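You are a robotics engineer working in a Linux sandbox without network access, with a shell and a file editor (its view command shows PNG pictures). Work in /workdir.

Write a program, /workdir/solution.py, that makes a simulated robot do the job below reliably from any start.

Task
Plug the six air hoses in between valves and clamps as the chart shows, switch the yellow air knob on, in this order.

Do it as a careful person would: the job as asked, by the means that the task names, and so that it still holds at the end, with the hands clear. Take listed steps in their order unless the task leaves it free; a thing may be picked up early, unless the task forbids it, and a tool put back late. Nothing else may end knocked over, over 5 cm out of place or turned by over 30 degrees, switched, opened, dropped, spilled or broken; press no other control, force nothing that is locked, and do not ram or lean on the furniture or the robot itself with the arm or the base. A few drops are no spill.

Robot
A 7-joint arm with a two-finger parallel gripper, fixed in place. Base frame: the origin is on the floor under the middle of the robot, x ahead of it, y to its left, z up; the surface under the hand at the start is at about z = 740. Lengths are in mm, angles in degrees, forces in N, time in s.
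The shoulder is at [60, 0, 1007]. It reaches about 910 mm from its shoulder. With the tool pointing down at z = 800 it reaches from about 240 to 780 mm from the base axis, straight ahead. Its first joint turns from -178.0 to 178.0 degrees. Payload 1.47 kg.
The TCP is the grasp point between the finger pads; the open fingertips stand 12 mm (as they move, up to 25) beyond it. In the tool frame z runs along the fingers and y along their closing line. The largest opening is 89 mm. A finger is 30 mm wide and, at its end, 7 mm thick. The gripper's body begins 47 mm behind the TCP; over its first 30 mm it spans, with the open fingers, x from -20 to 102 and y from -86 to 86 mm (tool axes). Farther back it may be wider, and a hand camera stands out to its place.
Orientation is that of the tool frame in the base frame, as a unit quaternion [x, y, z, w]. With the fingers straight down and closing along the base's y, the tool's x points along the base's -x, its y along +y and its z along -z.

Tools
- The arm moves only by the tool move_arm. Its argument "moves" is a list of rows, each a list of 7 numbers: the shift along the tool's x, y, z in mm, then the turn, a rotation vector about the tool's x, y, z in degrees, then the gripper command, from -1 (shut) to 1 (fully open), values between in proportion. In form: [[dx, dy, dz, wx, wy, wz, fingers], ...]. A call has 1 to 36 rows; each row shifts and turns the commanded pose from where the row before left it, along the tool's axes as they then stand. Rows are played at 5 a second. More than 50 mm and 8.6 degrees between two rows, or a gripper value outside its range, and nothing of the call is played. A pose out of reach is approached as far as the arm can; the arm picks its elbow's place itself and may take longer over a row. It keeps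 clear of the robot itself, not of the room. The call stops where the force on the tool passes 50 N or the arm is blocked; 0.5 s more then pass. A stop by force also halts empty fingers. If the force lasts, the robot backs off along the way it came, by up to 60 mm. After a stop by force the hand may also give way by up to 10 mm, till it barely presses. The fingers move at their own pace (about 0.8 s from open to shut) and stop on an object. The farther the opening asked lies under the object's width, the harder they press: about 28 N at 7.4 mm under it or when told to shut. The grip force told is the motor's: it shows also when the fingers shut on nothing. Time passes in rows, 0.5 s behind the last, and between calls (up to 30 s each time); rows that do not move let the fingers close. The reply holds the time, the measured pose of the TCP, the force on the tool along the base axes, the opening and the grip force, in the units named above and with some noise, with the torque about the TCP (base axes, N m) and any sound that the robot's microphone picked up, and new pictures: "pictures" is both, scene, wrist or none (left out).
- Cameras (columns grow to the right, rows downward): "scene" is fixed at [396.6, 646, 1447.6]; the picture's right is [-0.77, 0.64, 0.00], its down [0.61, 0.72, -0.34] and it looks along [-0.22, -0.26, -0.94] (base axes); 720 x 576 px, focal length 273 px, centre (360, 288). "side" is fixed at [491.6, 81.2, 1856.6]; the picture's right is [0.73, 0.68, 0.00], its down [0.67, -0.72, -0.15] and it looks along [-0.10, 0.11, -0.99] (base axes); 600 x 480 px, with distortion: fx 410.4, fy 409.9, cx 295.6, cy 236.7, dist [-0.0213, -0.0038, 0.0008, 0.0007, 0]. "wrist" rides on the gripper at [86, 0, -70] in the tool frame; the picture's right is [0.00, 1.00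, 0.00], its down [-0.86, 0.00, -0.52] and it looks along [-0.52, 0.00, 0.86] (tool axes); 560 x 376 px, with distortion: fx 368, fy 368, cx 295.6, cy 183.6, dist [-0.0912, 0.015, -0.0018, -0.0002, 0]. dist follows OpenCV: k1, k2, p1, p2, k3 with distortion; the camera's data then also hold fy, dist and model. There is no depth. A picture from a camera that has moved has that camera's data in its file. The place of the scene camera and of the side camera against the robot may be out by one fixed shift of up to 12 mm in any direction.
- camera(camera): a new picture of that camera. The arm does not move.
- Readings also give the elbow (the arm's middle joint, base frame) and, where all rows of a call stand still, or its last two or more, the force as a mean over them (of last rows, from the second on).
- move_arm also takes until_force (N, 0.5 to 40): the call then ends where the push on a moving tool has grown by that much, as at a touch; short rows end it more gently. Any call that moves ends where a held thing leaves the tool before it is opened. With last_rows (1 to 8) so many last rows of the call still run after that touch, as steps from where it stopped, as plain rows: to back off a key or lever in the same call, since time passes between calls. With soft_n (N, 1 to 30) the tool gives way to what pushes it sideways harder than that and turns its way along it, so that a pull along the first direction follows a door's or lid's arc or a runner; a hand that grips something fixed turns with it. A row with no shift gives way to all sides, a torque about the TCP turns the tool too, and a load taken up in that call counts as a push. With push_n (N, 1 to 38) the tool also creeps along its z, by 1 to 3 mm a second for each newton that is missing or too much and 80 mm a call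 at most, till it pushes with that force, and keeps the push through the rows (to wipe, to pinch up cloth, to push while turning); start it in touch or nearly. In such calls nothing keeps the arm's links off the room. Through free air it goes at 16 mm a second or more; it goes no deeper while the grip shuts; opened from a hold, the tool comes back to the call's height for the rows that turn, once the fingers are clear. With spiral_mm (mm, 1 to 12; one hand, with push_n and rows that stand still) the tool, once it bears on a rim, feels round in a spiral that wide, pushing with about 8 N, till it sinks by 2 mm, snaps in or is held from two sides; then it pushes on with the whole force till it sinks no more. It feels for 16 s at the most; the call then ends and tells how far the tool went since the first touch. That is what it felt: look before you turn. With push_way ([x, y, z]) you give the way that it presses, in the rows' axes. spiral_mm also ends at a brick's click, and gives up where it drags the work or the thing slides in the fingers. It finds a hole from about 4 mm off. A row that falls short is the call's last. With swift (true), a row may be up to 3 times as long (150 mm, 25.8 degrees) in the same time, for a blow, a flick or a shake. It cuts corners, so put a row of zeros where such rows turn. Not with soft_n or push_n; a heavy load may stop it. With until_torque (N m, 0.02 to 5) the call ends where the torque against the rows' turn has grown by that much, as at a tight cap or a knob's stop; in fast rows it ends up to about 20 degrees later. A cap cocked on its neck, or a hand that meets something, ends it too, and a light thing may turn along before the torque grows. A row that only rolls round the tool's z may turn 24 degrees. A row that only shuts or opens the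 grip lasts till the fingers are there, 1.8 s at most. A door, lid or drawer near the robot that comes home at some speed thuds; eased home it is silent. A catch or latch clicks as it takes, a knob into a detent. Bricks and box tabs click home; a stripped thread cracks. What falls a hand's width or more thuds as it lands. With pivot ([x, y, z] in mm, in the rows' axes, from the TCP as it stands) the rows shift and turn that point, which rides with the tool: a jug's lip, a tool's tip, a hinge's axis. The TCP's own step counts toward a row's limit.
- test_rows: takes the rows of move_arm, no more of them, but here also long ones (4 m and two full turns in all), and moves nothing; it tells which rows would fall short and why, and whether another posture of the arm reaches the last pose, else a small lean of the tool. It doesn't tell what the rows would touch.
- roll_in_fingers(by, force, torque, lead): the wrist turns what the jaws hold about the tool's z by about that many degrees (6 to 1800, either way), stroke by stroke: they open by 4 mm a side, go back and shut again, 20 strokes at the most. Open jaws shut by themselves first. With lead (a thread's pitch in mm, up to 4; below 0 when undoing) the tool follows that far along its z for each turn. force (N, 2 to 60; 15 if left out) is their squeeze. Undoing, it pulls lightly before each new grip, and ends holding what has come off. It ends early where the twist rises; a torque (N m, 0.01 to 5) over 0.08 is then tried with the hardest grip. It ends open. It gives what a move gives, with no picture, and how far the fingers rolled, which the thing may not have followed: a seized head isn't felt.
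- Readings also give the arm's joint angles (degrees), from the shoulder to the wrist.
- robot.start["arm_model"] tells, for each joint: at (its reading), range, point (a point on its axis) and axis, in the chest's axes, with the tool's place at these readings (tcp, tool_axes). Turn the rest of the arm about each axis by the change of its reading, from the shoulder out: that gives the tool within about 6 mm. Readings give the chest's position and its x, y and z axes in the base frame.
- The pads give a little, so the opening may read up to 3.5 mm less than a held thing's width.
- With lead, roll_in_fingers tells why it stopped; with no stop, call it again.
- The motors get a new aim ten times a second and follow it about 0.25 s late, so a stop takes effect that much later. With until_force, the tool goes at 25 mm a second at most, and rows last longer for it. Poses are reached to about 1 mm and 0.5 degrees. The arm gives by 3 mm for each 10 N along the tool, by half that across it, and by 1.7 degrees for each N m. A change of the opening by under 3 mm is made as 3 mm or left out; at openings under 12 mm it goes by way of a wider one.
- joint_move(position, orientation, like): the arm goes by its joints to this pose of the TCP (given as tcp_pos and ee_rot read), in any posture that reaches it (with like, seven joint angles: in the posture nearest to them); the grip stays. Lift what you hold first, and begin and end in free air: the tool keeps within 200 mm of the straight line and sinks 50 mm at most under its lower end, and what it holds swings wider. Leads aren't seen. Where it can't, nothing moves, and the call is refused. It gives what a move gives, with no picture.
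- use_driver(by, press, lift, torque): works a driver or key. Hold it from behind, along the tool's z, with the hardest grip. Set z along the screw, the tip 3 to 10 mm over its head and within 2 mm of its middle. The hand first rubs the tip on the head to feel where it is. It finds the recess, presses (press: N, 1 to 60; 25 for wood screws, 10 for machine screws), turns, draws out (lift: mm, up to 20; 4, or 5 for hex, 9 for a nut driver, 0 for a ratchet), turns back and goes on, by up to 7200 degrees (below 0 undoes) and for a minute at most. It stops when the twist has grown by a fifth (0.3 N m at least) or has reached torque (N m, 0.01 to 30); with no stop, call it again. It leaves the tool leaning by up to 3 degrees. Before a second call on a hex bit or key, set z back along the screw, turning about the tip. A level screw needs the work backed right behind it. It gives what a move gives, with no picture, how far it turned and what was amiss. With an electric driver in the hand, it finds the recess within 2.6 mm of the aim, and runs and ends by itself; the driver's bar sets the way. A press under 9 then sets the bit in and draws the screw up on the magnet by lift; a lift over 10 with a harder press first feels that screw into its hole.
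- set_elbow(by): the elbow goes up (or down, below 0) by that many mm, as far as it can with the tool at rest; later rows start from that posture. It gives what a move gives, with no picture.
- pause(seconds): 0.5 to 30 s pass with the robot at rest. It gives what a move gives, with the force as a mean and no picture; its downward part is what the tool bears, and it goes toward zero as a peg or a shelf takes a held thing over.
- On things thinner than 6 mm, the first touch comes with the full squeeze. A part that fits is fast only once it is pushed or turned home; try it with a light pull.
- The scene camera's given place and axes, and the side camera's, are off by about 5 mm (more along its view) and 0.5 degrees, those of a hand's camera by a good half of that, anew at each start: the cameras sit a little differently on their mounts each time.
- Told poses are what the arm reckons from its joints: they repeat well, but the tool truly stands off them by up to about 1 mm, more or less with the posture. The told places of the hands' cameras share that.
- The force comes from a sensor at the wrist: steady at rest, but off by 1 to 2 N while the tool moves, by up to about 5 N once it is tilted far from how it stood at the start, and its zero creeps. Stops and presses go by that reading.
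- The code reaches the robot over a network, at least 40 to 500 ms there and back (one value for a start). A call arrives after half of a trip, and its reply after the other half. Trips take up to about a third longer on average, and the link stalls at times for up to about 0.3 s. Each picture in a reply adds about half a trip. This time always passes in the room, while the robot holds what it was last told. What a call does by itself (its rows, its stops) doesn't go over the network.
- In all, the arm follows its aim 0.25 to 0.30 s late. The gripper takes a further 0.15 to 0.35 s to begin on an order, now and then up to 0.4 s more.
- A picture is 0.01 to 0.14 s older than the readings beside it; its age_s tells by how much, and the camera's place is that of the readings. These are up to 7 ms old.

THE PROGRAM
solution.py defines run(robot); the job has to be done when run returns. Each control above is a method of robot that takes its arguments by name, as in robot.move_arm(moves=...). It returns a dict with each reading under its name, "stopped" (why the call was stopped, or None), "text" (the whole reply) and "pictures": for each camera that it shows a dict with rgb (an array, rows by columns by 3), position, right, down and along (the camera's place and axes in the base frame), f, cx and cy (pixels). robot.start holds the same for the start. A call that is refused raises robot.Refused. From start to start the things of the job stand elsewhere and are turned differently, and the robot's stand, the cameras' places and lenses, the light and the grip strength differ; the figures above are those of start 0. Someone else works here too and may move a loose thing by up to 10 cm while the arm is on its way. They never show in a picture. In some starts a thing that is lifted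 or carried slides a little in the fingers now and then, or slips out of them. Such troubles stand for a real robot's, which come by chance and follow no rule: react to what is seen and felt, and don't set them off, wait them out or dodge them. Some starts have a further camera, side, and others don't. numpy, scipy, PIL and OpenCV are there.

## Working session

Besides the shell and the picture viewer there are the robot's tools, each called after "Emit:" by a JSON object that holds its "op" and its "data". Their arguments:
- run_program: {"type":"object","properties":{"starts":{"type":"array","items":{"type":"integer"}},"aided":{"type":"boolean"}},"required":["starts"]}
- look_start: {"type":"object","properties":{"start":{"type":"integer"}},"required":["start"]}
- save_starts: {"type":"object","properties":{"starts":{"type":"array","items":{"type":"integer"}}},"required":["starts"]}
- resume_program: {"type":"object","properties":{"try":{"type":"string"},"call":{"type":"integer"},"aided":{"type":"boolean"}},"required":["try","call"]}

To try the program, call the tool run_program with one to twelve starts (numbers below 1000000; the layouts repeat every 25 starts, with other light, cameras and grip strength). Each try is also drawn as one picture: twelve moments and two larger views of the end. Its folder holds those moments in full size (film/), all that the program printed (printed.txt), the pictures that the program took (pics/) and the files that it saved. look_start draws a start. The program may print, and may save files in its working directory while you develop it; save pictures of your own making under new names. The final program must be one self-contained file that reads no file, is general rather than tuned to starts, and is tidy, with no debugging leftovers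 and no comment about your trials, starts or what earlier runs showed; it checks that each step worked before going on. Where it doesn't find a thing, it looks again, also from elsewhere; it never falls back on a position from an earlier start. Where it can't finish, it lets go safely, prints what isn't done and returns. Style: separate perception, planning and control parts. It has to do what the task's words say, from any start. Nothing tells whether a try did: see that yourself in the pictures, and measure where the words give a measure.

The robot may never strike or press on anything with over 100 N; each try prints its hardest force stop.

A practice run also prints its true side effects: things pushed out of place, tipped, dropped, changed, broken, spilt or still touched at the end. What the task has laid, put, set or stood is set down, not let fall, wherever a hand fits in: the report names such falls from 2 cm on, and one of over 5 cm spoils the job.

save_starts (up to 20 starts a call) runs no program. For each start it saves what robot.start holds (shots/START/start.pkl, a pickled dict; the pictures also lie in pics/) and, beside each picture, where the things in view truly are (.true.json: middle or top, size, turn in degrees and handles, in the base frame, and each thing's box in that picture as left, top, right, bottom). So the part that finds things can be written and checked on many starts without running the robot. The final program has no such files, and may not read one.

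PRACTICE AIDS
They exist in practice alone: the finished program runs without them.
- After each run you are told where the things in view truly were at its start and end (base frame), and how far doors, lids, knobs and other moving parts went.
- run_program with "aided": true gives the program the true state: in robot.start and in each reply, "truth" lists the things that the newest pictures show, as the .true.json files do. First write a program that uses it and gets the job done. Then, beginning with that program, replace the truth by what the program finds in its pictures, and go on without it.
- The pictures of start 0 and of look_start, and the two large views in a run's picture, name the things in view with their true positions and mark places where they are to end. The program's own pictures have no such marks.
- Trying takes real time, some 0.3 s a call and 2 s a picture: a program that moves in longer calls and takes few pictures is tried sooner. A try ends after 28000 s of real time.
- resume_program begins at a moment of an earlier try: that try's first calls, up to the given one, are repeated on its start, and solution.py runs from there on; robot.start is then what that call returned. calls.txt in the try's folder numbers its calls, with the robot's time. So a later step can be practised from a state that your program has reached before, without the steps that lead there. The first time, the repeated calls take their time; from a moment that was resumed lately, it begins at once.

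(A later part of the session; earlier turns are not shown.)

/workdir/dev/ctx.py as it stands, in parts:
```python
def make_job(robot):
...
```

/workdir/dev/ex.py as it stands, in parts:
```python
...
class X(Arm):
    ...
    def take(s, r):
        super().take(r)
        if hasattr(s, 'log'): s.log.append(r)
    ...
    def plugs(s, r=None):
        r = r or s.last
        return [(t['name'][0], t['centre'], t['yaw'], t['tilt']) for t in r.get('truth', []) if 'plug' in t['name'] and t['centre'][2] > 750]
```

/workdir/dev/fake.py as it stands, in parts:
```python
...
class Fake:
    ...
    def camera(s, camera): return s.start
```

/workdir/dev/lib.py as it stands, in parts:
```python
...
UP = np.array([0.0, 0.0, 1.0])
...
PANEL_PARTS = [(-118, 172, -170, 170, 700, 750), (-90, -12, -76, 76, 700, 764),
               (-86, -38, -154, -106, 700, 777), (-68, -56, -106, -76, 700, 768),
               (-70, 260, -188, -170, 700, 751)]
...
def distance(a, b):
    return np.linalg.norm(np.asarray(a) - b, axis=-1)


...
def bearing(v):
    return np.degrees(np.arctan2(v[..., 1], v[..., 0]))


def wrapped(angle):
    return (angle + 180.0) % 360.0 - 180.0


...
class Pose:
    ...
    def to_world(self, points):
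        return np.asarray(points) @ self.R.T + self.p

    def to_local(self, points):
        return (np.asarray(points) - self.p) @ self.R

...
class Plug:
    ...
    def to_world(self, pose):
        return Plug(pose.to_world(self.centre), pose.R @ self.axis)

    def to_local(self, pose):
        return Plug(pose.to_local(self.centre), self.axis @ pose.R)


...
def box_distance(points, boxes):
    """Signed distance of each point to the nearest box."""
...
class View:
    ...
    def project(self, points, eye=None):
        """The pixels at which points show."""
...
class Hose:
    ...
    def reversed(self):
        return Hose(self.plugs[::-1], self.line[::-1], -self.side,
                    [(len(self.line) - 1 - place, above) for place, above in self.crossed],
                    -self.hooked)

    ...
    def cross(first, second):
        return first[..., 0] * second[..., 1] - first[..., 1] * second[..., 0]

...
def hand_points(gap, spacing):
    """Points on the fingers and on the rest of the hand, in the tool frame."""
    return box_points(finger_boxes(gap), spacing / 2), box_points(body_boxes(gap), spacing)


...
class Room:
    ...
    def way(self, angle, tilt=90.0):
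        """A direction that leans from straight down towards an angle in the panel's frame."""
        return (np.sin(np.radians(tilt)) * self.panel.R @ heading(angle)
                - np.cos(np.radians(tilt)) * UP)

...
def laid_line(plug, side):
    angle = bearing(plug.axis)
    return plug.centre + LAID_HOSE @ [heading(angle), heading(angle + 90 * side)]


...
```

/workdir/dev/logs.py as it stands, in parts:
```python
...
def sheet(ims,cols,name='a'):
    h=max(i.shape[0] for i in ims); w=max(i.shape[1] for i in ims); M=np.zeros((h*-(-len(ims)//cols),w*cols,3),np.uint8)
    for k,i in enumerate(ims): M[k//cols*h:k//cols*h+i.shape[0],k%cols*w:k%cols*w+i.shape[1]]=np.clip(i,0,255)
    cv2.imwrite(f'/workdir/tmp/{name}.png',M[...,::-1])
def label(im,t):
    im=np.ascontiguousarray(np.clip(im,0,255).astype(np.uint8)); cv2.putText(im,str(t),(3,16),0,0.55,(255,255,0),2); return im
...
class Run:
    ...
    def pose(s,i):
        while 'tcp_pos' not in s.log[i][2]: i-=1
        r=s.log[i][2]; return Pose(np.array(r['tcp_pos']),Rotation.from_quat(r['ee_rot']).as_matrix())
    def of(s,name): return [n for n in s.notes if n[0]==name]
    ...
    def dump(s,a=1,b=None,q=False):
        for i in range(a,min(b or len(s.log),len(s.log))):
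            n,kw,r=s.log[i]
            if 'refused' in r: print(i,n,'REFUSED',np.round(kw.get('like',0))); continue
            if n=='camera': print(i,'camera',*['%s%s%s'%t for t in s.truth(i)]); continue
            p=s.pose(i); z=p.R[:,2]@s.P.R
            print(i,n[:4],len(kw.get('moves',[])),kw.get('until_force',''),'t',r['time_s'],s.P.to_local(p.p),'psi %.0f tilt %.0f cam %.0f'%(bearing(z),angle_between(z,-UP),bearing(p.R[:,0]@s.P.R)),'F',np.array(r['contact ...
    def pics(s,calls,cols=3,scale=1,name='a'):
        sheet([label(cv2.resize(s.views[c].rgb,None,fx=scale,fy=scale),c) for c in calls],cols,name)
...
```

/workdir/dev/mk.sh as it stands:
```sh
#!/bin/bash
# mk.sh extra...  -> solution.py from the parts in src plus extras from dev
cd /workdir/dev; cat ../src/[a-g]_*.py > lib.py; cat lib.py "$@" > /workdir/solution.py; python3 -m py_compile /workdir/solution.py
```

```bash
cd /workdir/dev; python3 -c "
from logs import *
r=Run('041_start91'); h=r.pose(449)
pts=h.to_world(np.vstack(hand_points(28.0,6)))
print('to knob fin',box_distance(r.P.to_local(pts),[(-80,-44,-136,-124,700,806)]).min(), 'to parts',box_distance(r.P.to_local(pts),PANEL_PARTS).min())
r=Run('041_start95'); r.dump(414,436,True)
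n=[n for n in r.of('plan_fetch') if n[1]==417][0]; take,way,q=n[3]
print(r.P.p, bearing(r.P.R[:,0]))
print('line',r.P.to_local(take.hose.line[::5]).round().tolist(),'side',take.hose.side,take.hose.untwisted,take.hose.hooked,take.width)
print('take',r.P.to_local(take.pose.p),'way',[r.P.to_local(w.p).round().tolist() for w in way])
plug=take.hose.plugs[0]; laid=plug.to_local(take.pose).to_world(way[-1]); print(r.P.to_local(plug.centre),bearing(plug.axis@r.P.R),r.P.to_local(laid.centre),bearing(laid.axis@r.P.R))
print(r.P.to_local(laid_line(laid,take.hose.side)[::10]).round().tolist())
for i in range(414,436):
    print(i,[(t['name'][5:],r.P.to_local(np.array(t['centre'])).round().tolist()) for t in r.log[i][2].get('truth',[]) if 'blue' in t['name'] and r.P.to_local(np.array(t['centre']))[1]>170]) if i in r.views else 0
r.pics([c for c in r.views if 410<c<440][:6],3,1)
"; ls ../runs/041_start95/film | head -20
```

```text
to knob fin 0.9717503234163587 to parts 17.910549113910918
414 join 0  t 958.4 [ -41.1   55.8 1064.2] psi 94 tilt 16 cam -42 F [0.1 0.4 0.8] gap 88.5   [-82 -15  46 111  23  91   3]
415 join 0  t 960.9 [ 152.8  293.4 1103.6] psi 90 tilt 31 cam 90 F [0.9 0.1 1. ] gap 88.5   [-50  30  66  79   3  81 -78]
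416 camera b[ 32. 112. 798.]0 b[-32.  -0. 799.]0 b[-32.  48. 799.]1 b[ 33.   0. 797.]0 r[-70.  48. 799.]1 r[103.   0. 797.]1
417 join 0  t 964.3 [ 96.3 308.7 861.4] psi 70 tilt 0 cam 50 F [0.1 0.5 0.7] gap 88.5   [-26  21  41 115 -17  51 -26]
418 move 1  t 966.3 [ 96.3 308.4 861.3] psi 70 tilt 0 cam 50 F [-0.2  0.6  0.7] gap 24.8   [-26  21  41 115 -17  51 -26]
419 move 1  t 967.2 [ 95.6 309.3 830.3] psi -155 tilt 0 cam 50 F [-0.2  0.5  0.5] gap 24.8   [-24  24  39 116 -21  47 -23]
420 camera b[ 32. 112. 798.]0 b[-32.  -0. 799.]0 b[-32.  48. 799.]1 b[ 33.   0. 797.]0 r[-70.  48. 799.]1 r[103.   0. 797.]1
421 move 2  t 968.8 [ 97.  308.4 780.2] psi 26 tilt 0 cam 52 F [0.1 0.6 0.9] gap 24.8   [-22  30  35 117 -26  41 -22]
422 move 10 3 t 971.6 [ 95.9 307.5 765.5] psi 26 tilt 0 cam 52 F [-0.2  0.9  1.3] gap 24.8  stopped in row 10: the force on the tool changed by as much  [-21  32  34 117 -27  39 -21]
423 move 1  t 972.6 [ 95.5 308.3 766.5] psi 53 tilt 0 cam 52 F [-0.1  0.2  0.7] gap 24.8   [-21  31  34 117 -27  39 -21]
424 move 1  t 974.1 [ 95.5 308.3 766.5] psi 53 tilt 0 cam 52 F [-0.1  0.2  0.7] gap 14.8   [-21  31  34 117 -27  39 -21]
425 move 16  t 978.1 [ 128.1  361.4 1095. ] psi -155 tilt 0 cam 50 F [-0.1  0.8  0.1] gap 14.8   [-13  22  41  72 -15  91 -24]
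426 join 0  t 980.6 [  90.   396.2 1048.1] psi -151 tilt 7 cam 131 F [-0.   0.7  0.2] gap 14.8   [-25  34  69  77 -30  97 -91]
427 join 0  t 982.9 [  71.7  393.1 1096.6] psi -75 tilt 0 cam -151 F [-0.   0.2  0.3] gap 14.8   [ -39   47  100   82  -47  103 -156]
428 move 17  t 987.0 [ 42.2 447.8 794.9] psi 131 tilt 0 cam -151 F [-0.3  0.4  0.4] gap 14.8   [ -36   64   79  112  -68   71 -138]
429 move 10 3 t 989.9 [ 43.9 446.1 766.2] psi 14 tilt 0 cam -151 F [-0.1  0.9  1.4] gap 14.8  stopped in row 10: the force on the tool changed by as much  [ -35   66   76  112  -72   69 -137]
430 move 1  t 991.4 [ 43.9 446.1 766.3] psi -31 tilt 0 cam -151 F [-0.   0.4  0.9] gap 28.5   [ -35   66   76  112  -72   69 -137]
431 move 3  t 992.8 [ 43.6 445.8 856.7] psi -31 tilt 0 cam -151 F [0.2 0.2 0.7] gap 28.5   [ -38   60   86  111  -63   76 -140]
432 join 0  t 995.9 [  53.5  285.2 1103.8] psi 90 tilt 31 cam 90 F [1.  0.1 1. ] gap 28.5 thud, thud  [ -35   -4   29  103   33   85 -100]
433 move 1  t 997.6 [  53.5  285.3 1103.4] psi 90 tilt 31 cam 90 F [0.9 0.2 0.9] gap 88.5   [ -35   -4   29  103   33   85 -100]
434 camera b[ 32. 112. 798.]0 b[-32.  -0. 799.]0 b[-32.  48. 799.]1 b[ 33.   0. 797.]0 r[-70.  48. 799.]1 r[103.   0. 797.]1
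435 join 0  t 999.4 [ 151.4  293.1 1103.6] psi 90 tilt 31 cam 90 F [0.6 0.3 1. ] gap 88.5   [-28  19  31  78  21  84 -90]
[ 467.2 -199.9   -0.3] -0.17819421053023904
line [[106.0, 320.0, 744.0], [125.0, 346.0, 744.0], [145.0, 370.0, 744.0], [167.0, 392.0, 744.0], [188.0, 416.0, 744.0], [198.0, 445.0, 744.0], [182.0, 471.0, 744.0], [152.0, 469.0, 744.0], [136.0, 442.0, 744.0], [132.0, 411.0, 744.0], [130.0, 380.0, 744.0], [130.0, 348.0, 744.0], [130.0, 317.0, 744.0]] side -1 False -1.01333871501368 14.4
take [ 96.3 308.8 766. ] way [[72.0, 394.0, 1096.0], [72.0, 394.0, 836.0], [43.0, 446.0, 796.0], [43.0, 446.0, 766.0]]
[ 91.2 302.6 748. ] -129.82180578946978 [ 50. 450. 748.] 28.76717304994887
[[72.0, 462.0, 748.0], [-38.0, 402.0, 748.0], [-85.0, 364.0, 748.0], [-91.0, 322.0, 748.0], [-52.0, 303.0, 748.0], [8.0, 319.0, 748.0], [127.0, 361.0, 748.0]]
416 [('air hose', [149.0, 399.0, 746.0]), ('hose plug', [91.0, 303.0, 748.0]), ('hose plug', [127.0, 294.0, 750.0])]
420 [('air hose', [149.0, 399.0, 746.0]), ('hose plug', [91.0, 303.0, 748.0]), ('hose plug', [127.0, 294.0, 750.0])]
434 [('air hose', [-241.0, 409.0, 4.0]), ('hose plug', [-151.0, 497.0, 8.0]), ('hose plug', [-247.0, 527.0, 8.0])]
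00_0s.png
01_40s.png
02_91s.png
03_149s.png
04_251s.png
05_379s.png
06_588s.png
07_822s.png
08_1020s.png
09_1196s.png
10_1474s.png
11_1641s.png
```

View /workdir/tmp/a.png

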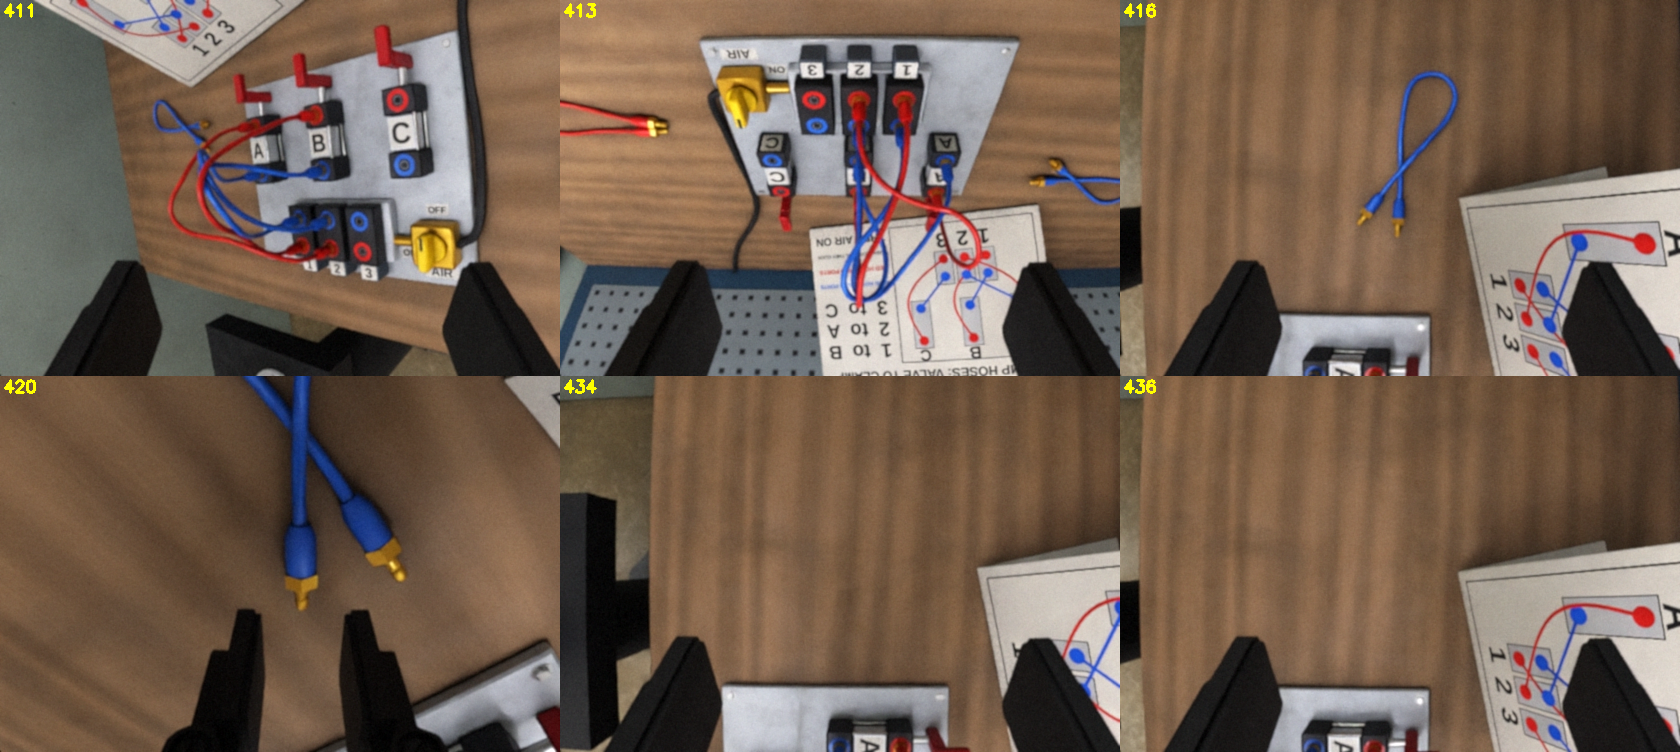

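```bash
cd /workdir/dev; grep -n " 982.9 s\| 980.6 s\| 978.1 s" ../runs/041_start95/calls.txt; python3 resume.py 041_start95 425; python3 - <<'EOF'
from logs import *
r=Run('041_start95')
calls=[(n,kw) for n,kw,x in r.log[426:433]]
open('x14.py','w').write('CALLS=%r\n'%calls+'''
def run(robot):
    job = make_job(robot); P = job.room.panel
    def show(tag):
        r = robot.camera(camera='scene')
        print(tag, [(t['name'][10:], P.to_local(np.array(t['centre'])).round().astype(int).tolist(), t.get('tilt')) for t in r.get('truth', []) if 'blue' in t['name'] and P.to_local(np.array(t['centre']))[1] > 170], r.get('heard', ''))
    show('start')
    for k, (n, kw) in enumerate(CALLS):
        if k == 2:
            for a in range(0, 17, 3):
                robot.move_arm(moves=kw['moves'][a:a + 3]); show('down %d' % a)
        else:
            x = getattr(robot, n)(**kw); show('%d %s' % (426 + k, x.get('heard', '')))
''')
EOF
./mk.sh ctx.py x14.py tap.py
```

```text
422:422 978.1 s move_arm
423:423 980.6 s joint_move
424:424 982.9 s joint_move
seated {('1', 'blue'), ('B', 'blue'), ('1', 'red'), ('B', 'red'), ('2', 'blue'), ('2', 'red'), ('A', 'blue'), ('A', 'red')}
```

Emit:
{"op": "resume_program", "data": {"try": "041_start95", "call": 422, "aided": true}}

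```text
start 95: the program ran to its end; ended at 1001 s after 25 calls; force stops 0; side effects: hs blue3 a on the floor; hs blue3 b on the floor; picture: runs/042_start95/film.png
truly, at the start (base frame, mm): blue air hose middle [349.0, 126.0, 744.0]; blue hose plug middle [318.0, 15.0, 748.0], turned -127.0 degrees; blue hose plug middle [370.0, 12.0, 748.0], turned -48.0 degrees; blue air hose middle [493.0, 163.0, 744.0]; blue hose plug middle [428.0, 62.0, 748.0], turned -157.0 degrees; blue hose plug middle [477.0, 52.0, 748.0], turned -150.0 degrees; blue air hose middle [617.0, 199.0, 746.0]; blue hose plug middle [559.0, 103.0, 748.0], turned 58.0 degrees; blue hose plug middle [595.0, 94.0, 750.0], turned 100.0 degrees; red air hose middle [317.0, -566.0, 744.0]; red hose plug middle [335.0, -451.0, 748.0], turned -66.0 degrees; red hose plug middle [383.0, -471.0, 748.0], turned -152.0 degrees; red air hose middle [463.0, -590.0, 744.0]; red hose plug middle [453.0, -473.0, 748.0], turned -78.0 degrees; red hose plug middle [484.0, -482.0, 748.0], turned -44.0 degrees; red air hose middle [583.0, -608.0, 746.0]
truly, at the end (base frame, mm): blue air hose middle [494.0, -165.0, 899.0]; blue hose plug middle [500.0, -88.0, 798.0], turned -132.0 degrees; blue hose plug middle [435.0, -200.0, 799.0], turned 3.0 degrees; blue air hose middle [483.0, -183.0, 902.0]; blue hose plug middle [435.0, -152.0, 799.0], turned 166.0 degrees; blue hose plug middle [500.0, -200.0, 797.0], turned 64.0 degrees; blue air hose middle [220.0, 157.0, 20.0]; blue hose plug middle [192.0, 265.0, 8.0], turned -158.0 degrees; blue hose plug middle [167.0, 257.0, 10.0], turned -148.0 degrees; red air hose middle [492.0, -186.0, 903.0]; red hose plug middle [397.0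, -152.0, 799.0], turned -140.0 degrees; red hose plug middle [570.0, -200.0, 797.0], turned 59.0 degrees; red air hose middle [465.0, -591.0, 744.0]; red hose plug middle [469.0, -478.0, 748.0], turned -23.0 degrees; red hose plug middle [486.0, -482.0, 748.0], turned -48.0 degrees; red air hose middle [478.0, -467.0, 748.0]
start [('ose', [200, 442, 955], None), ('plug', [124, 356, 1077], 91), ('plug', [158, 471, 776], 18)] 
426  [('ose', [13, 483, 926], None), ('plug', [93, 390, 1030], 90), ('plug', [-19, 430, 761], 26)] 
427  [('ose', [-24, 358, 955], None), ('plug', [78, 397, 1078], 91), ('plug', [9, 340, 773], 15)] 
down 0 [('ose', [-34, 343, 931], None), ('plug', [78, 398, 1034], 91), ('plug', [3, 312, 762], 22)] 
down 3 [('ose', [-36, 334, 896], None), ('plug', [79, 398, 969], 91), ('plug', [27, 305, 759], 38)] 
down 6 [('ose', [-19, 330, 835], None), ('plug', [79, 398, 903], 91), ('plug', [90, 300, 751], 69)] 
down 9 [('ose', [-3, 325, 780], None), ('plug', [78, 399, 839], 91), ('plug', [125, 318, 748], 90)] 
down 12 [('ose', [-44, 324, 764], None), ('plug', [64, 425, 797], 91), ('plug', [37, 195, 748], 91)] 
down 15 [('ose', [-73, 348, 756], None), ('plug', [48, 451, 777], 91), ('plug', [-25, 195, 748], 92)] 
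429  [('ose', [-126, 390, 746], None), ('plug', [49, 450, 748], 91), ('plug', [-242, 247, 735], 81)] 
430  [('ose', [-147, 394, 745], None), ('plug', [25, 433, 748], 94), ('plug', [-234, 244, 735], 81)] 
431  [('ose', [-194, 450, 687], None), ('plug', [-137, 582, 749], 96), ('plug', [-164, 441, 526], 18)] 
432 thud [('ose', [-248, 356, 20], None), ('plug', [-277, 464, 8], 91), ('plug', [-302, 456, 10], 79)] 
real 110 cpu 2 robot 1000 calls 26
```

```bash
cd /workdir/dev; ./mk.sh tap.py; cat > t52.py <<'EOF'
from logs import *
rows=[]
for d in sorted(glob.glob('/workdir/runs/03[2-8]_*')+glob.glob('/workdir/runs/041_*')):
    name=d.split('/')[-1]
    try: r=Run(name)
    except Exception as e: continue
    for n in r.of('plan_fetch'):
        if n[3] is None or isinstance(n[3][0],dict): continue
        take,way,q=n[3]
        sd=[m for m in r.of('set_down') if n[1]<=m[1]<n[1]+22 and m[3] is None]
        if not sd or not take.from_bench or len(take.hose.plugs)<2: continue
        h=take.hose; plug=h.plugs[0]; laid=plug.to_local(take.pose).to_world(way[-1])
        nxt=[c for c in r.views if c>sd[0][4]-1][:1]
        if not nxt: continue
        T=r.log[nxt[0]][2].get('truth',[])
        best=None
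        for k,t in enumerate(T):
            if 'air hose' in t['name'] and k+2<len(T) and all('plug' in T[k+j]['name'] for j in (1,2)):
                for a,b in ((1,2),(2,1)):
                    e=distance(np.array(T[k+a]['centre']),laid.centre)
                    if best is None or e<best[0]: best=(e,np.array(T[k+a]['centre']),np.array(T[k+b]['centre']),np.array(t['centre']))
        left=np.cross(UP,laid.axis); F=np.column_stack([laid.axis,left*h.side,UP])
        turning=abs(wrapped(np.diff(bearing(np.diff(h.line,axis=0)))).sum())
        o=(h.plugs[1].centre-plug.centre)@np.cross(UP,plug.axis)*h.side
        aft=[x for m in r.of('find_hoses') if sd[0][4]<=m[1]<sd[0][4]+12 for x in m[3][0] if min(distance(p.centre,laid.centre) for p in x.plugs)<50]
        s=''
        if aft:
            x=aft[-1]; x=x if distance(x.plugs[0].centre,laid.centre)<distance(x.plugs[1].centre,laid.centre) else x.reversed(); s='side %+d %s'%(x.side*h.side,'U' if x.untwisted else 'tw')
        rows.append((h.untwisted,int(name.split('start')[1])%25,'%s %3d L%d w%.0f turn %3.0f other %+3.0f hook %+.1f cr%d'%(name[1:3]+'_'+name[9:],n[1],int(name.split('start')[1])%25,take.width,turning,o,h.hooked,len(h.crossed)),best and ['%s'%((p-laid.centre)@F).round().astype(int)[:2+(k==2)].tolist() for k,p in enumerate(best[1:])],s))
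for row in sorted(rows,key=lambda x:x[:2]):
    if not row[0]: print(row[2],*(row[3] or []),row[4])
U=[row for row in rows if row[0]]
print(len(U),'open:',Counter(row[4] for row in U))
for row in U:
    if row[4]!='side +1 U': print(row[2],*(row[3] or []),row[4])
EOF
python3 t52.py
```

```text
41_75 449 L0 w6 turn 213 other -25 hook -1.2 cr0 [-2, -1] [-37, 129] [-125, 32, -3] side +1 U
41_75 545 L0 w6 turn 170 other +16 hook -0.6 cr0 [-2, 41] [-14, 55] [-114, 15, 12] side +1 tw
41_75 562 L0 w6 turn 164 other +15 hook -0.0 cr0 [-2, 38] [-15, 51] [-114, 6, 12] side -1 tw
41_75 618 L0 w6 turn 165 other +27 hook +0.6 cr0 [1, 44] [-12, 56] [-108, 4, 12] side -1 tw
41_75 674 L0 w14 turn 205 other -35 hook +1.6 cr0 [0, -2] [-18, -76] [-109, -4, -1] side +1 tw
41_75 691 L0 w6 turn 212 other -68 hook -1.6 cr0 [-27, 59] [-30, 78] [-127, 16, -1] 
41_75 708 L0 w6 turn 212 other -18 hook -1.3 cr0 [3, -13] [-3, 41] [-114, 15, -2] side +1 U
32_2  83 L2 w14 turn 224 other -46 hook -0.8 cr2 [-1, 0] [1, 43] [-113, 22, -3] side +1 U
32_2 351 L2 w6 turn 198 other -20 hook -1.1 cr0 [0, -1] [0, 67] [-113, 36, -4] side +1 U
37_52  83 L2 w14 turn 211 other -44 hook -1.1 cr2 [-8, 2] [-145, 68] [-142, 69, -54] 
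37_52 165 L2 w6 turn 213 other -21 hook -0.3 cr0 [-1, -2] [-8, -21] [-108, 24, 6] side +1 tw
37_52 192 L2 w6 turn 205 other -20 hook -0.9 cr0 [0, -4] [-1, 47] [-114, 20, -4] side +1 U
38_77  85 L2 w14 turn 229 other -48 hook -1.8 cr2 [-6, 3] [-144, 59] [-142, 62, -53] 
38_77 139 L2 w6 turn 199 other -20 hook -1.6 cr0 [-3, -4] [-2, 17] [-113, 24, -3] side +1 U
38_77 192 L2 w6 turn 213 other -20 hook -0.7 cr0 [-2, -3] [4, 56] [-112, 35, -3] side +1 U
33_3 252 L3 w6 turn 217 other -33 hook -0.8 cr0 [3, 1] [-34, 80] [-122, 39, 1] side +1 U
41_78 511 L3 w6 turn 212 other -31 hook -0.8 cr0 [2, -4] [4, 26] [-110, 12, -2] side +1 U
33_4 533 L4 w6 turn 205 other -23 hook -1.1 cr0 [0, -5] [-9, 27] [-117, 12, -4] side +1 U
41_79 345 L4 w14 turn 225 other -49 hook -1.1 cr2 [0, 3] [-88, 98] [-127, -22, -3] side +1 U
41_79 523 L4 w6 turn 214 other -24 hook -1.4 cr0 [-236, 201] [-318, 161] [-272, 181, 160] side +1 U
34_31 353 L6 w6 turn 174 other +21 hook -1.0 cr0 [-6, 22] [-15, 36] [-115, -7, 19] side -1 tw
37_56  46 L6 w6 turn 253 other -108 hook -0.6 cr1 [-3, -5] [-1, 41] [-115, 26, -2] side +1 U
37_56 440 L6 w6 turn 210 other -19 hook -1.5 cr0 [-2, -2] [-2, 44] [-115, 27, -2] side +1 U
37_56 530 L6 w14 turn 229 other -37 hook -1.1 cr0 [0, -1] [-15, 134] [-116, 52, -2] side +1 U
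38_81 453 L6 w6 turn 215 other -25 hook -1.7 cr0 [0, 0] [1, 77] [-112, 33, -2] side +1 U
34_32 105 L7 w14 turn 201 other -35 hook -0.6 cr0 [-10, 36] [-115, 239] [-149, 94, -3] side +1 U
41_82 117 L7 w14 turn 220 other -39 hook -1.1 cr0 [-2, 9] [-161, 165] [-151, 17, -3] side +1 U
41_83 413 L8 w6 turn 172 other +22 hook -0.4 cr0 [-5, 2] [-6, 18] [-115, -4, 15] side +1 tw
41_83 429 L8 w6 turn 173 other +14 hook -0.6 cr0 [-1, 35] [-7, 49] [-109, 8, 16] side +1 tw
41_83 446 L8 w6 turn 166 other +14 hook -0.2 cr0 [0, 5] [0, -12] [-110, 3, 15] side -1 tw
41_83 463 L8 w6 turn 175 other +16 hook +0.2 cr0 [-3, 1] [-4, 16] [-113, -1, 15] side +1 tw
41_83 479 L8 w6 turn 161 other +16 hook -0.0 cr0 [-3, -3] [-1, 12] [-111, 9, 16] side -1 tw
41_83 495 L8 w6 turn 194 other -16 hook -0.4 cr0 [2, -5] [1, 11] [-108, -5, 15] side +1 tw
41_83 553 L8 w6 turn 215 other -21 hook -1.2 cr0 [1, -4] [1, 27] [-111, 25, -6] side +1 U
34_34 451 L9 w14 turn 174 other +33 hook -0.2 cr0 [6, -7] [9, 34] [-105, 16, -3] side +1 U
41_84 534 L9 w6 turn 210 other -22 hook -1.6 cr0 [-1, -7] [-10, -28] [-104, 29, -2] side +1 tw
41_84 550 L9 w6 turn 201 other -21 hook -1.0 cr0 [2, -4] [14, 54] [-104, 42, -3] side +1 U
34_38 291 L13 w14 turn 218 other -49 hook -2.0 cr0 [-71, 22] [-82, 40] [-167, -30, -2] side +1 U
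34_38 448 L13 w6 turn 210 other -20 hook -1.3 cr0 [-5, -2] [-7, 40] [-119, 19, -3] side +1 U
38_63 348 L13 w6 turn 204 other -19 hook -2.1 cr0 [-3, 1] [1, 50] [-113, 29, -3] side +1 U
37_40 288 L15 w6 turn 174 other +25 hook -0.4 cr0 [-27, 8] [-26, 32] [-135, 17, -2] side -1 tw
37_40 312 L15 w6 turn 201 other -19 hook -0.5 cr0 [0, 0] [0, 70] [-113, 37, -3] side +1 U
38_65 394 L15 w6 turn 209 other -21 hook -1.9 cr0 [-2, -4] [-85, 176] [-137, 43, -3] side +1 U
38_65 477 L15 w6 turn 208 other -19 hook -0.7 cr0 [-1, -3] [2, 60] [-113, 35, -2] side +1 U
32_16 336 L16 w14 turn 177 other +52 hook +0.0 cr0 [-2, -2] [16, 135] [-87, 92, -3] side +1 U
38_66 376 L16 w14 turn 179 other +53 hook +0.0 cr0 [-1, -1] [14, 135] [-89, 91, -3] side +1 U
41_91 382 L16 w14 turn 170 other +53 hook +0.0 cr0 [0, -1] [16, 134] [-87, 91, -3] side +1 U
41_91 516 L16 w6 turn 208 other -33 hook -1.5 cr0 [-2, -5] [3, 49] [-112, 37, -3] side +1 U
34_17 446 L17 w6 turn 207 other -25 hook -0.5 cr0 [0, -1] [-3, 60] [-114, 23, -2] side +1 U
37_42 260 L17 w14 turn 217 other -39 hook -1.3 cr0 [-6, 2] [-77, 132] [-140, 22, 2] side +1 U
37_42 460 L17 w14 turn 229 other -53 hook +1.7 cr0 [-2, 2] [-26, -64] [-111, 6, -2] side +1 tw
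34_19 249 L19 w6 turn 205 other -18 hook -0.6 cr4 [-46, 58] [-84, 58] [-56, 170, -4] side +1 tw
34_19 279 L19 w6 turn 206 other -18 hook -1.0 cr0 [1, -2] [0, 55] [-113, 29, -4] side +1 U
34_19 496 L19 w6 turn 212 other -22 hook +0.7 cr0 [-224, 216] [-308, 181] [-268, 202, 156] side +1 U
37_44 232 L19 w6 turn 199 other -20 hook -1.0 cr4 [-53, 66] [-89, 75] [-34, 176, -4] side +1 tw
37_44 411 L19 w6 turn 150 other +17 hook -0.1 cr0 [-257, 178] [-334, 129] [-293, 159, 159] side -1 tw
37_44 425 L19 w6 turn 211 other -23 hook -1.1 cr0 [-43, -145] [-116, -200] [-74, -172, 159] 
37_44 496 L19 w6 turn 160 other +11 hook +0.1 cr0 [-265, 164] [-339, 112] [-300, 144, 159] side +1 U
38_69 264 L19 w6 turn 197 other -20 hook -1.0 cr4 [-59, 87] [-95, 96] [-43, 199, -3] side +1 tw
38_69 452 L19 w6 turn 199 other -16 hook -1.1 cr0 [15, -109] [-29, -188] [-2, -147, 160] side +1 U
33_20 293 L20 w14 turn 219 other -37 hook -0.9 cr0 [-139, -16] [-163, -39] [-71, -100, -3] side +1 U
33_20 390 L20 w14 turn 209 other -34 hook -0.4 cr0 [-49, -6] [-164, -83] [-172, -80, -62] 
33_20 512 L20 w6 turn 211 other -31 hook -1.2 cr0 [-2, -3] [-4, 41] [-116, 24, -3] side +1 U
37_45 266 L20 w6 turn 198 other -33 hook -1.1 cr0 [-100, 6] [-116, 11] [-104, -103, -3] 
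37_45 282 L20 w6 turn 210 other -20 hook -0.2 cr0 [-149, -42] [-164, -53] [-67, -115, -3] side +1 tw
37_45 297 L20 w6 turn 224 other -26 hook -1.1 cr0 [-151, -38] [-167, -47] [-75, -116, -3] side +1 U
37_45 380 L20 w14 turn 211 other -34 hook -1.1 cr0 [-32, 78] [-221, 218] [-183, 70, -2] 
38_70 323 L20 w6 turn 213 other -35 hook -0.9 cr0 [-115, 26] [-132, 11] [-52, -65, -3] side +1 tw
38_70 338 L20 w6 turn 206 other -21 hook -0.2 cr0 [0, 0] [4, 47] [-110, 35, -4] side +1 U
38_70 412 L20 w14 turn 220 other -36 hook -1.2 cr0 [-44, -9] [-150, -115] [-166, -88, -60] 
38_70 547 L20 w6 turn 215 other -24 hook -0.8 cr0 [-83, -141] [-162, -186] [-118, -159, 158] side +1 U
41_95 304 L20 w14 turn 213 other -40 hook +1.1 cr0 [-29, 46] [-15, 58] [-93, 137, -4] side +1 tw
41_95 321 L20 w14 turn 210 other -37 hook -1.6 cr0 [-102, 24] [-119, 19] [-71, -83, -4] side +1 U
41_95 417 L20 w14 turn 215 other -34 hook -1.0 cr0 [-178, 288] [-289, 355] [-220, 353, 151] 
32_21 636 L21 w6 turn 201 other -18 hook -0.2 cr0 [-104, -126] [-193, -143] [-143, -132, 159] side +1 tw
32_21 651 L21 w14 turn 212 other -30 hook -1.3 cr0 [-92, -135] [-179, -161] [-131, -145, 158] side +1 U
33_21 451 L21 w6 turn 196 other -19 hook -0.5 cr0 [-92, -133] [-180, -158] [-130, -146, 159] side +1 U
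32_23 111 L23 w14 turn 243 other -93 hook +1.2 cr2 [-4, -10] [-64, -15] [-66, 87, -2] side +1 tw
32_23 672 L23 w14 turn 223 other -62 hook -1.4 cr0 [-2, 1] [-17, 130] [-118, 45, -3] side +1 U
33_23 111 L23 w14 turn 238 other -86 hook -0.7 cr1 [4, -2] [-4, 130] [-110, 52, -3] side +1 U
37_48 116 L23 w14 turn 254 other -95 hook -1.4 cr2 [1, 0] [-16, 134] [-116, 48, -3] side +1 U
229 open: Counter({'side +1 U': 189, 'side +1 tw': 24, '': 7, 'side -1 U': 5, 'side -1 tw': 4})
32_2 336 L2 w6 turn 197 other +27 hook +0.0 cr0 [-1, 11] [-7, -11] [-111, 18, -3] side +1 tw
32_21 622 L21 w6 turn 185 other +28 hook +0.0 cr0 [-28, -136] [-113, -166] [-66, -148, 159] side -1 tw
32_23  95 L23 w14 turn 191 other +37 hook +0.0 cr2 [-41, -77] [-137, -118] [-128, -8, 3] 
33_20 195 L20 w6 turn 155 other +137 hook +0.0 cr0 [-5, -6] [-30, -52] [-113, 16, -1] side -1 U
33_20 209 L20 w6 turn 200 other +19 hook +0.0 cr0 [1, -16] [-3, 31] [-107, -3, 1] side -1 tw
33_21 436 L21 w6 turn 192 other +26 hook +0.0 cr0 [-37, -136] [-124, -161] [-75, -149, 159] side +1 tw
33_23  95 L23 w14 turn 193 other +35 hook +0.0 cr2 [-26, -39] [-104, -93] [-121, 17, 1] side +1 tw
33_3 223 L3 w14 turn 177 other +65 hook +0.0 cr4 [-33, 48] [-66, 37] [-92, 143, 1] 
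33_4 195 L4 w14 turn 177 other +48 hook +0.0 cr2 [-10, -6] [-127, -35] [-91, 72, 9] side +1 tw
33_4 519 L4 w6 turn 192 other +14 hook +0.0 cr0 [-5, 10] [-17, 33] [-120, 4, -2] side -1 tw
34_19 263 L19 w6 turn 195 other +38 hook +0.0 cr0 [2, 1] [-1, -21] [-108, 8, -3] side +1 tw
34_19 465 L19 w14 turn 195 other -51 hook +0.9 cr0 [-38, -138] [-125, -163] [-81, -154, 156] side -1 U
34_19 480 L19 w6 turn 108 other +162 hook +0.0 cr0 [3, -135] [-73, -184] [-34, -163, 156] side +1 tw
34_38 262 L13 w6 turn 184 other +53 hook +0.0 cr0 [-2, 5] [-6, -18] [-112, 10, -2] side +1 tw
34_38 277 L13 w6 turn 197 other +53 hook +0.0 cr0 [18, -40] [36, -53] [-37, -135, -2] side +1 tw
37_40 298 L15 w6 turn 209 other +12 hook +0.0 cr0 [-4, 12] [-10, -11] [-113, 23, -2] side +1 tw
37_42 446 L17 w6 turn 204 other +16 hook +0.0 cr0 [-4, 8] [-10, -48] [-111, -8, 1] side +1 tw
37_44 439 L19 w6 turn 185 other +18 hook +0.0 cr0 [-13, -132] [-95, -172] [-48, -153, 159] 
37_44 453 L19 w6 turn 193 other +18 hook +0.0 cr0 [-29, -137] [-115, -167] [-66, -154, 159] 
37_44 481 L19 w6 turn 190 other +23 hook +0.0 cr0 [-33, -136] [-120, -164] [-71, -152, 159] side +1 tw
37_48 100 L23 w14 turn 191 other +38 hook +0.0 cr2 [-19, -46] [-121, -103] [-117, 9, 4] 
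37_52 139 L2 w6 turn 190 other +18 hook +0.0 cr0 [0, 8] [-4, -14] [-109, 14, -3] side +1 tw
37_56  31 L6 w14 turn 187 other +41 hook +0.0 cr2 [27, -66] [129, -54] [89, -171, -3] 
37_56 405 L6 w6 turn 193 other +24 hook +0.0 cr0 [5, 30] [-14, -64] [-113, 12, -2] side -1 U
37_56 426 L6 w6 turn 155 other +116 hook +0.0 cr0 [-3, 10] [-11, -12] [-111, 28, -1] side +1 tw
38_63 333 L13 w6 turn 192 other +26 hook +0.0 cr0 [1, -7] [-6, -28] [-108, 12, -2] side +1 tw
38_63 438 L13 w14 turn 202 other -64 hook -0.1 cr0 [-94, -133] [-185, -143] [-133, -139, 158] 
38_65 379 L15 w6 turn 199 other +20 hook +0.0 cr0 [-1, 5] [-4, -17] [-110, 5, -2] side +1 tw
38_66  88 L16 w14 turn 188 other +52 hook +0.0 cr1 [8, 48] [101, 99] [102, -28, -3] side -1 U
38_70 309 L20 w6 turn 186 other +20 hook +0.0 cr0 [2, -1] [-3, -24] [-107, 12, -3] side +1 tw
38_70 533 L20 w6 turn 194 other +24 hook +0.0 cr0 [-129, -136] [-220, -134] [-169, -133, 158] side +1 tw
38_77 112 L2 w6 turn 199 other +29 hook +0.0 cr0 [1, 3] [-5, -19] [-107, 18, -2] side +1 tw
38_77 165 L2 w6 turn 193 other +21 hook +0.0 cr0 [0, -5] [-6, -26] [-107, 18, -2] side +1 tw
41_75 108 L0 w6 turn 195 other +17 hook +0.0 cr0 [0, -9] [-11, -33] [-108, 17, -2] side +1 tw
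41_75 225 L0 w6 turn 182 other +52 hook +0.0 cr0 [-71, -69] [-228, -33] [-173, -157, 1] side -1 U
41_75 339 L0 w6 turn 131 other +153 hook +0.0 cr1 [3, -19] [-8, -38] [-114, -18, 12] side -1 tw
41_79 190 L4 w14 turn 184 other +51 hook +0.0 cr2 [-4, -9] [-128, -67] [-105, 41, 0] side +1 tw
41_83 537 L8 w6 turn 174 other +19 hook +0.0 cr0 [0, 11] [-8, -11] [-109, 26, -5] side +1 tw
41_84 515 L9 w6 turn 194 other +19 hook +0.0 cr0 [0, -8] [-9, -28] [-105, 25, -2] side +1 tw
41_91 498 L16 w6 turn 196 other +16 hook +0.0 cr0 [5, -4] [-2, -39] [-104, 1, -2] side +1 tw
```

```bash
cd /workdir/dev; cat > t53.py <<'EOF'
from logs import *
import sys
r=Run(sys.argv[1]); a,b=int(sys.argv[2]),int(sys.argv[3]); ims=[]
for n in r.of('find_hoses'):
    if not a<=n[1]<b: continue
    v=r.views[n[2][0][-1][1]]; hoses,plugs=n[3]
    nxt=[m for m in r.notes if m[0] in('plan_fetch','plan_pick') and m[1]==n[1] and m[3] is not None]
    take=None if not nxt else (nxt[0][3][0] if nxt[0][0]=='plan_fetch' else nxt[0][3])
    pts=np.vstack([h.line for h in hoses]+[p.centre[None] for p in plugs]) if plugs else None
    if pts is None: continue
    px=v.project(pts); c=((px.min(0)+px.max(0))/2).astype(int); x0,y0=np.clip(c[0]-100,0,360),np.clip(c[1]-100,0,176)
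    im=label(cv2.resize(v.rgb[y0:y0+200,x0:x0+200],None,fx=2,fy=2,interpolation=cv2.INTER_CUBIC),'%d %s'%(n[1],nxt[0][0][5:] if nxt else ''))
    if take:
        for s in (-1,1):
            q=(v.project(take.pose.to_world([[-15,s*take.opening/2,24],[15,s*take.opening/2,24]]))-[x0,y0])*2
            cv2.line(im,*map(tuple,q.astype(int).tolist()),(0,255,0),1)
    ims.append(im)
sheet(ims[:12],4)
EOF
python3 t53.py 041_start83 380 600
```

```text
(no output)
```

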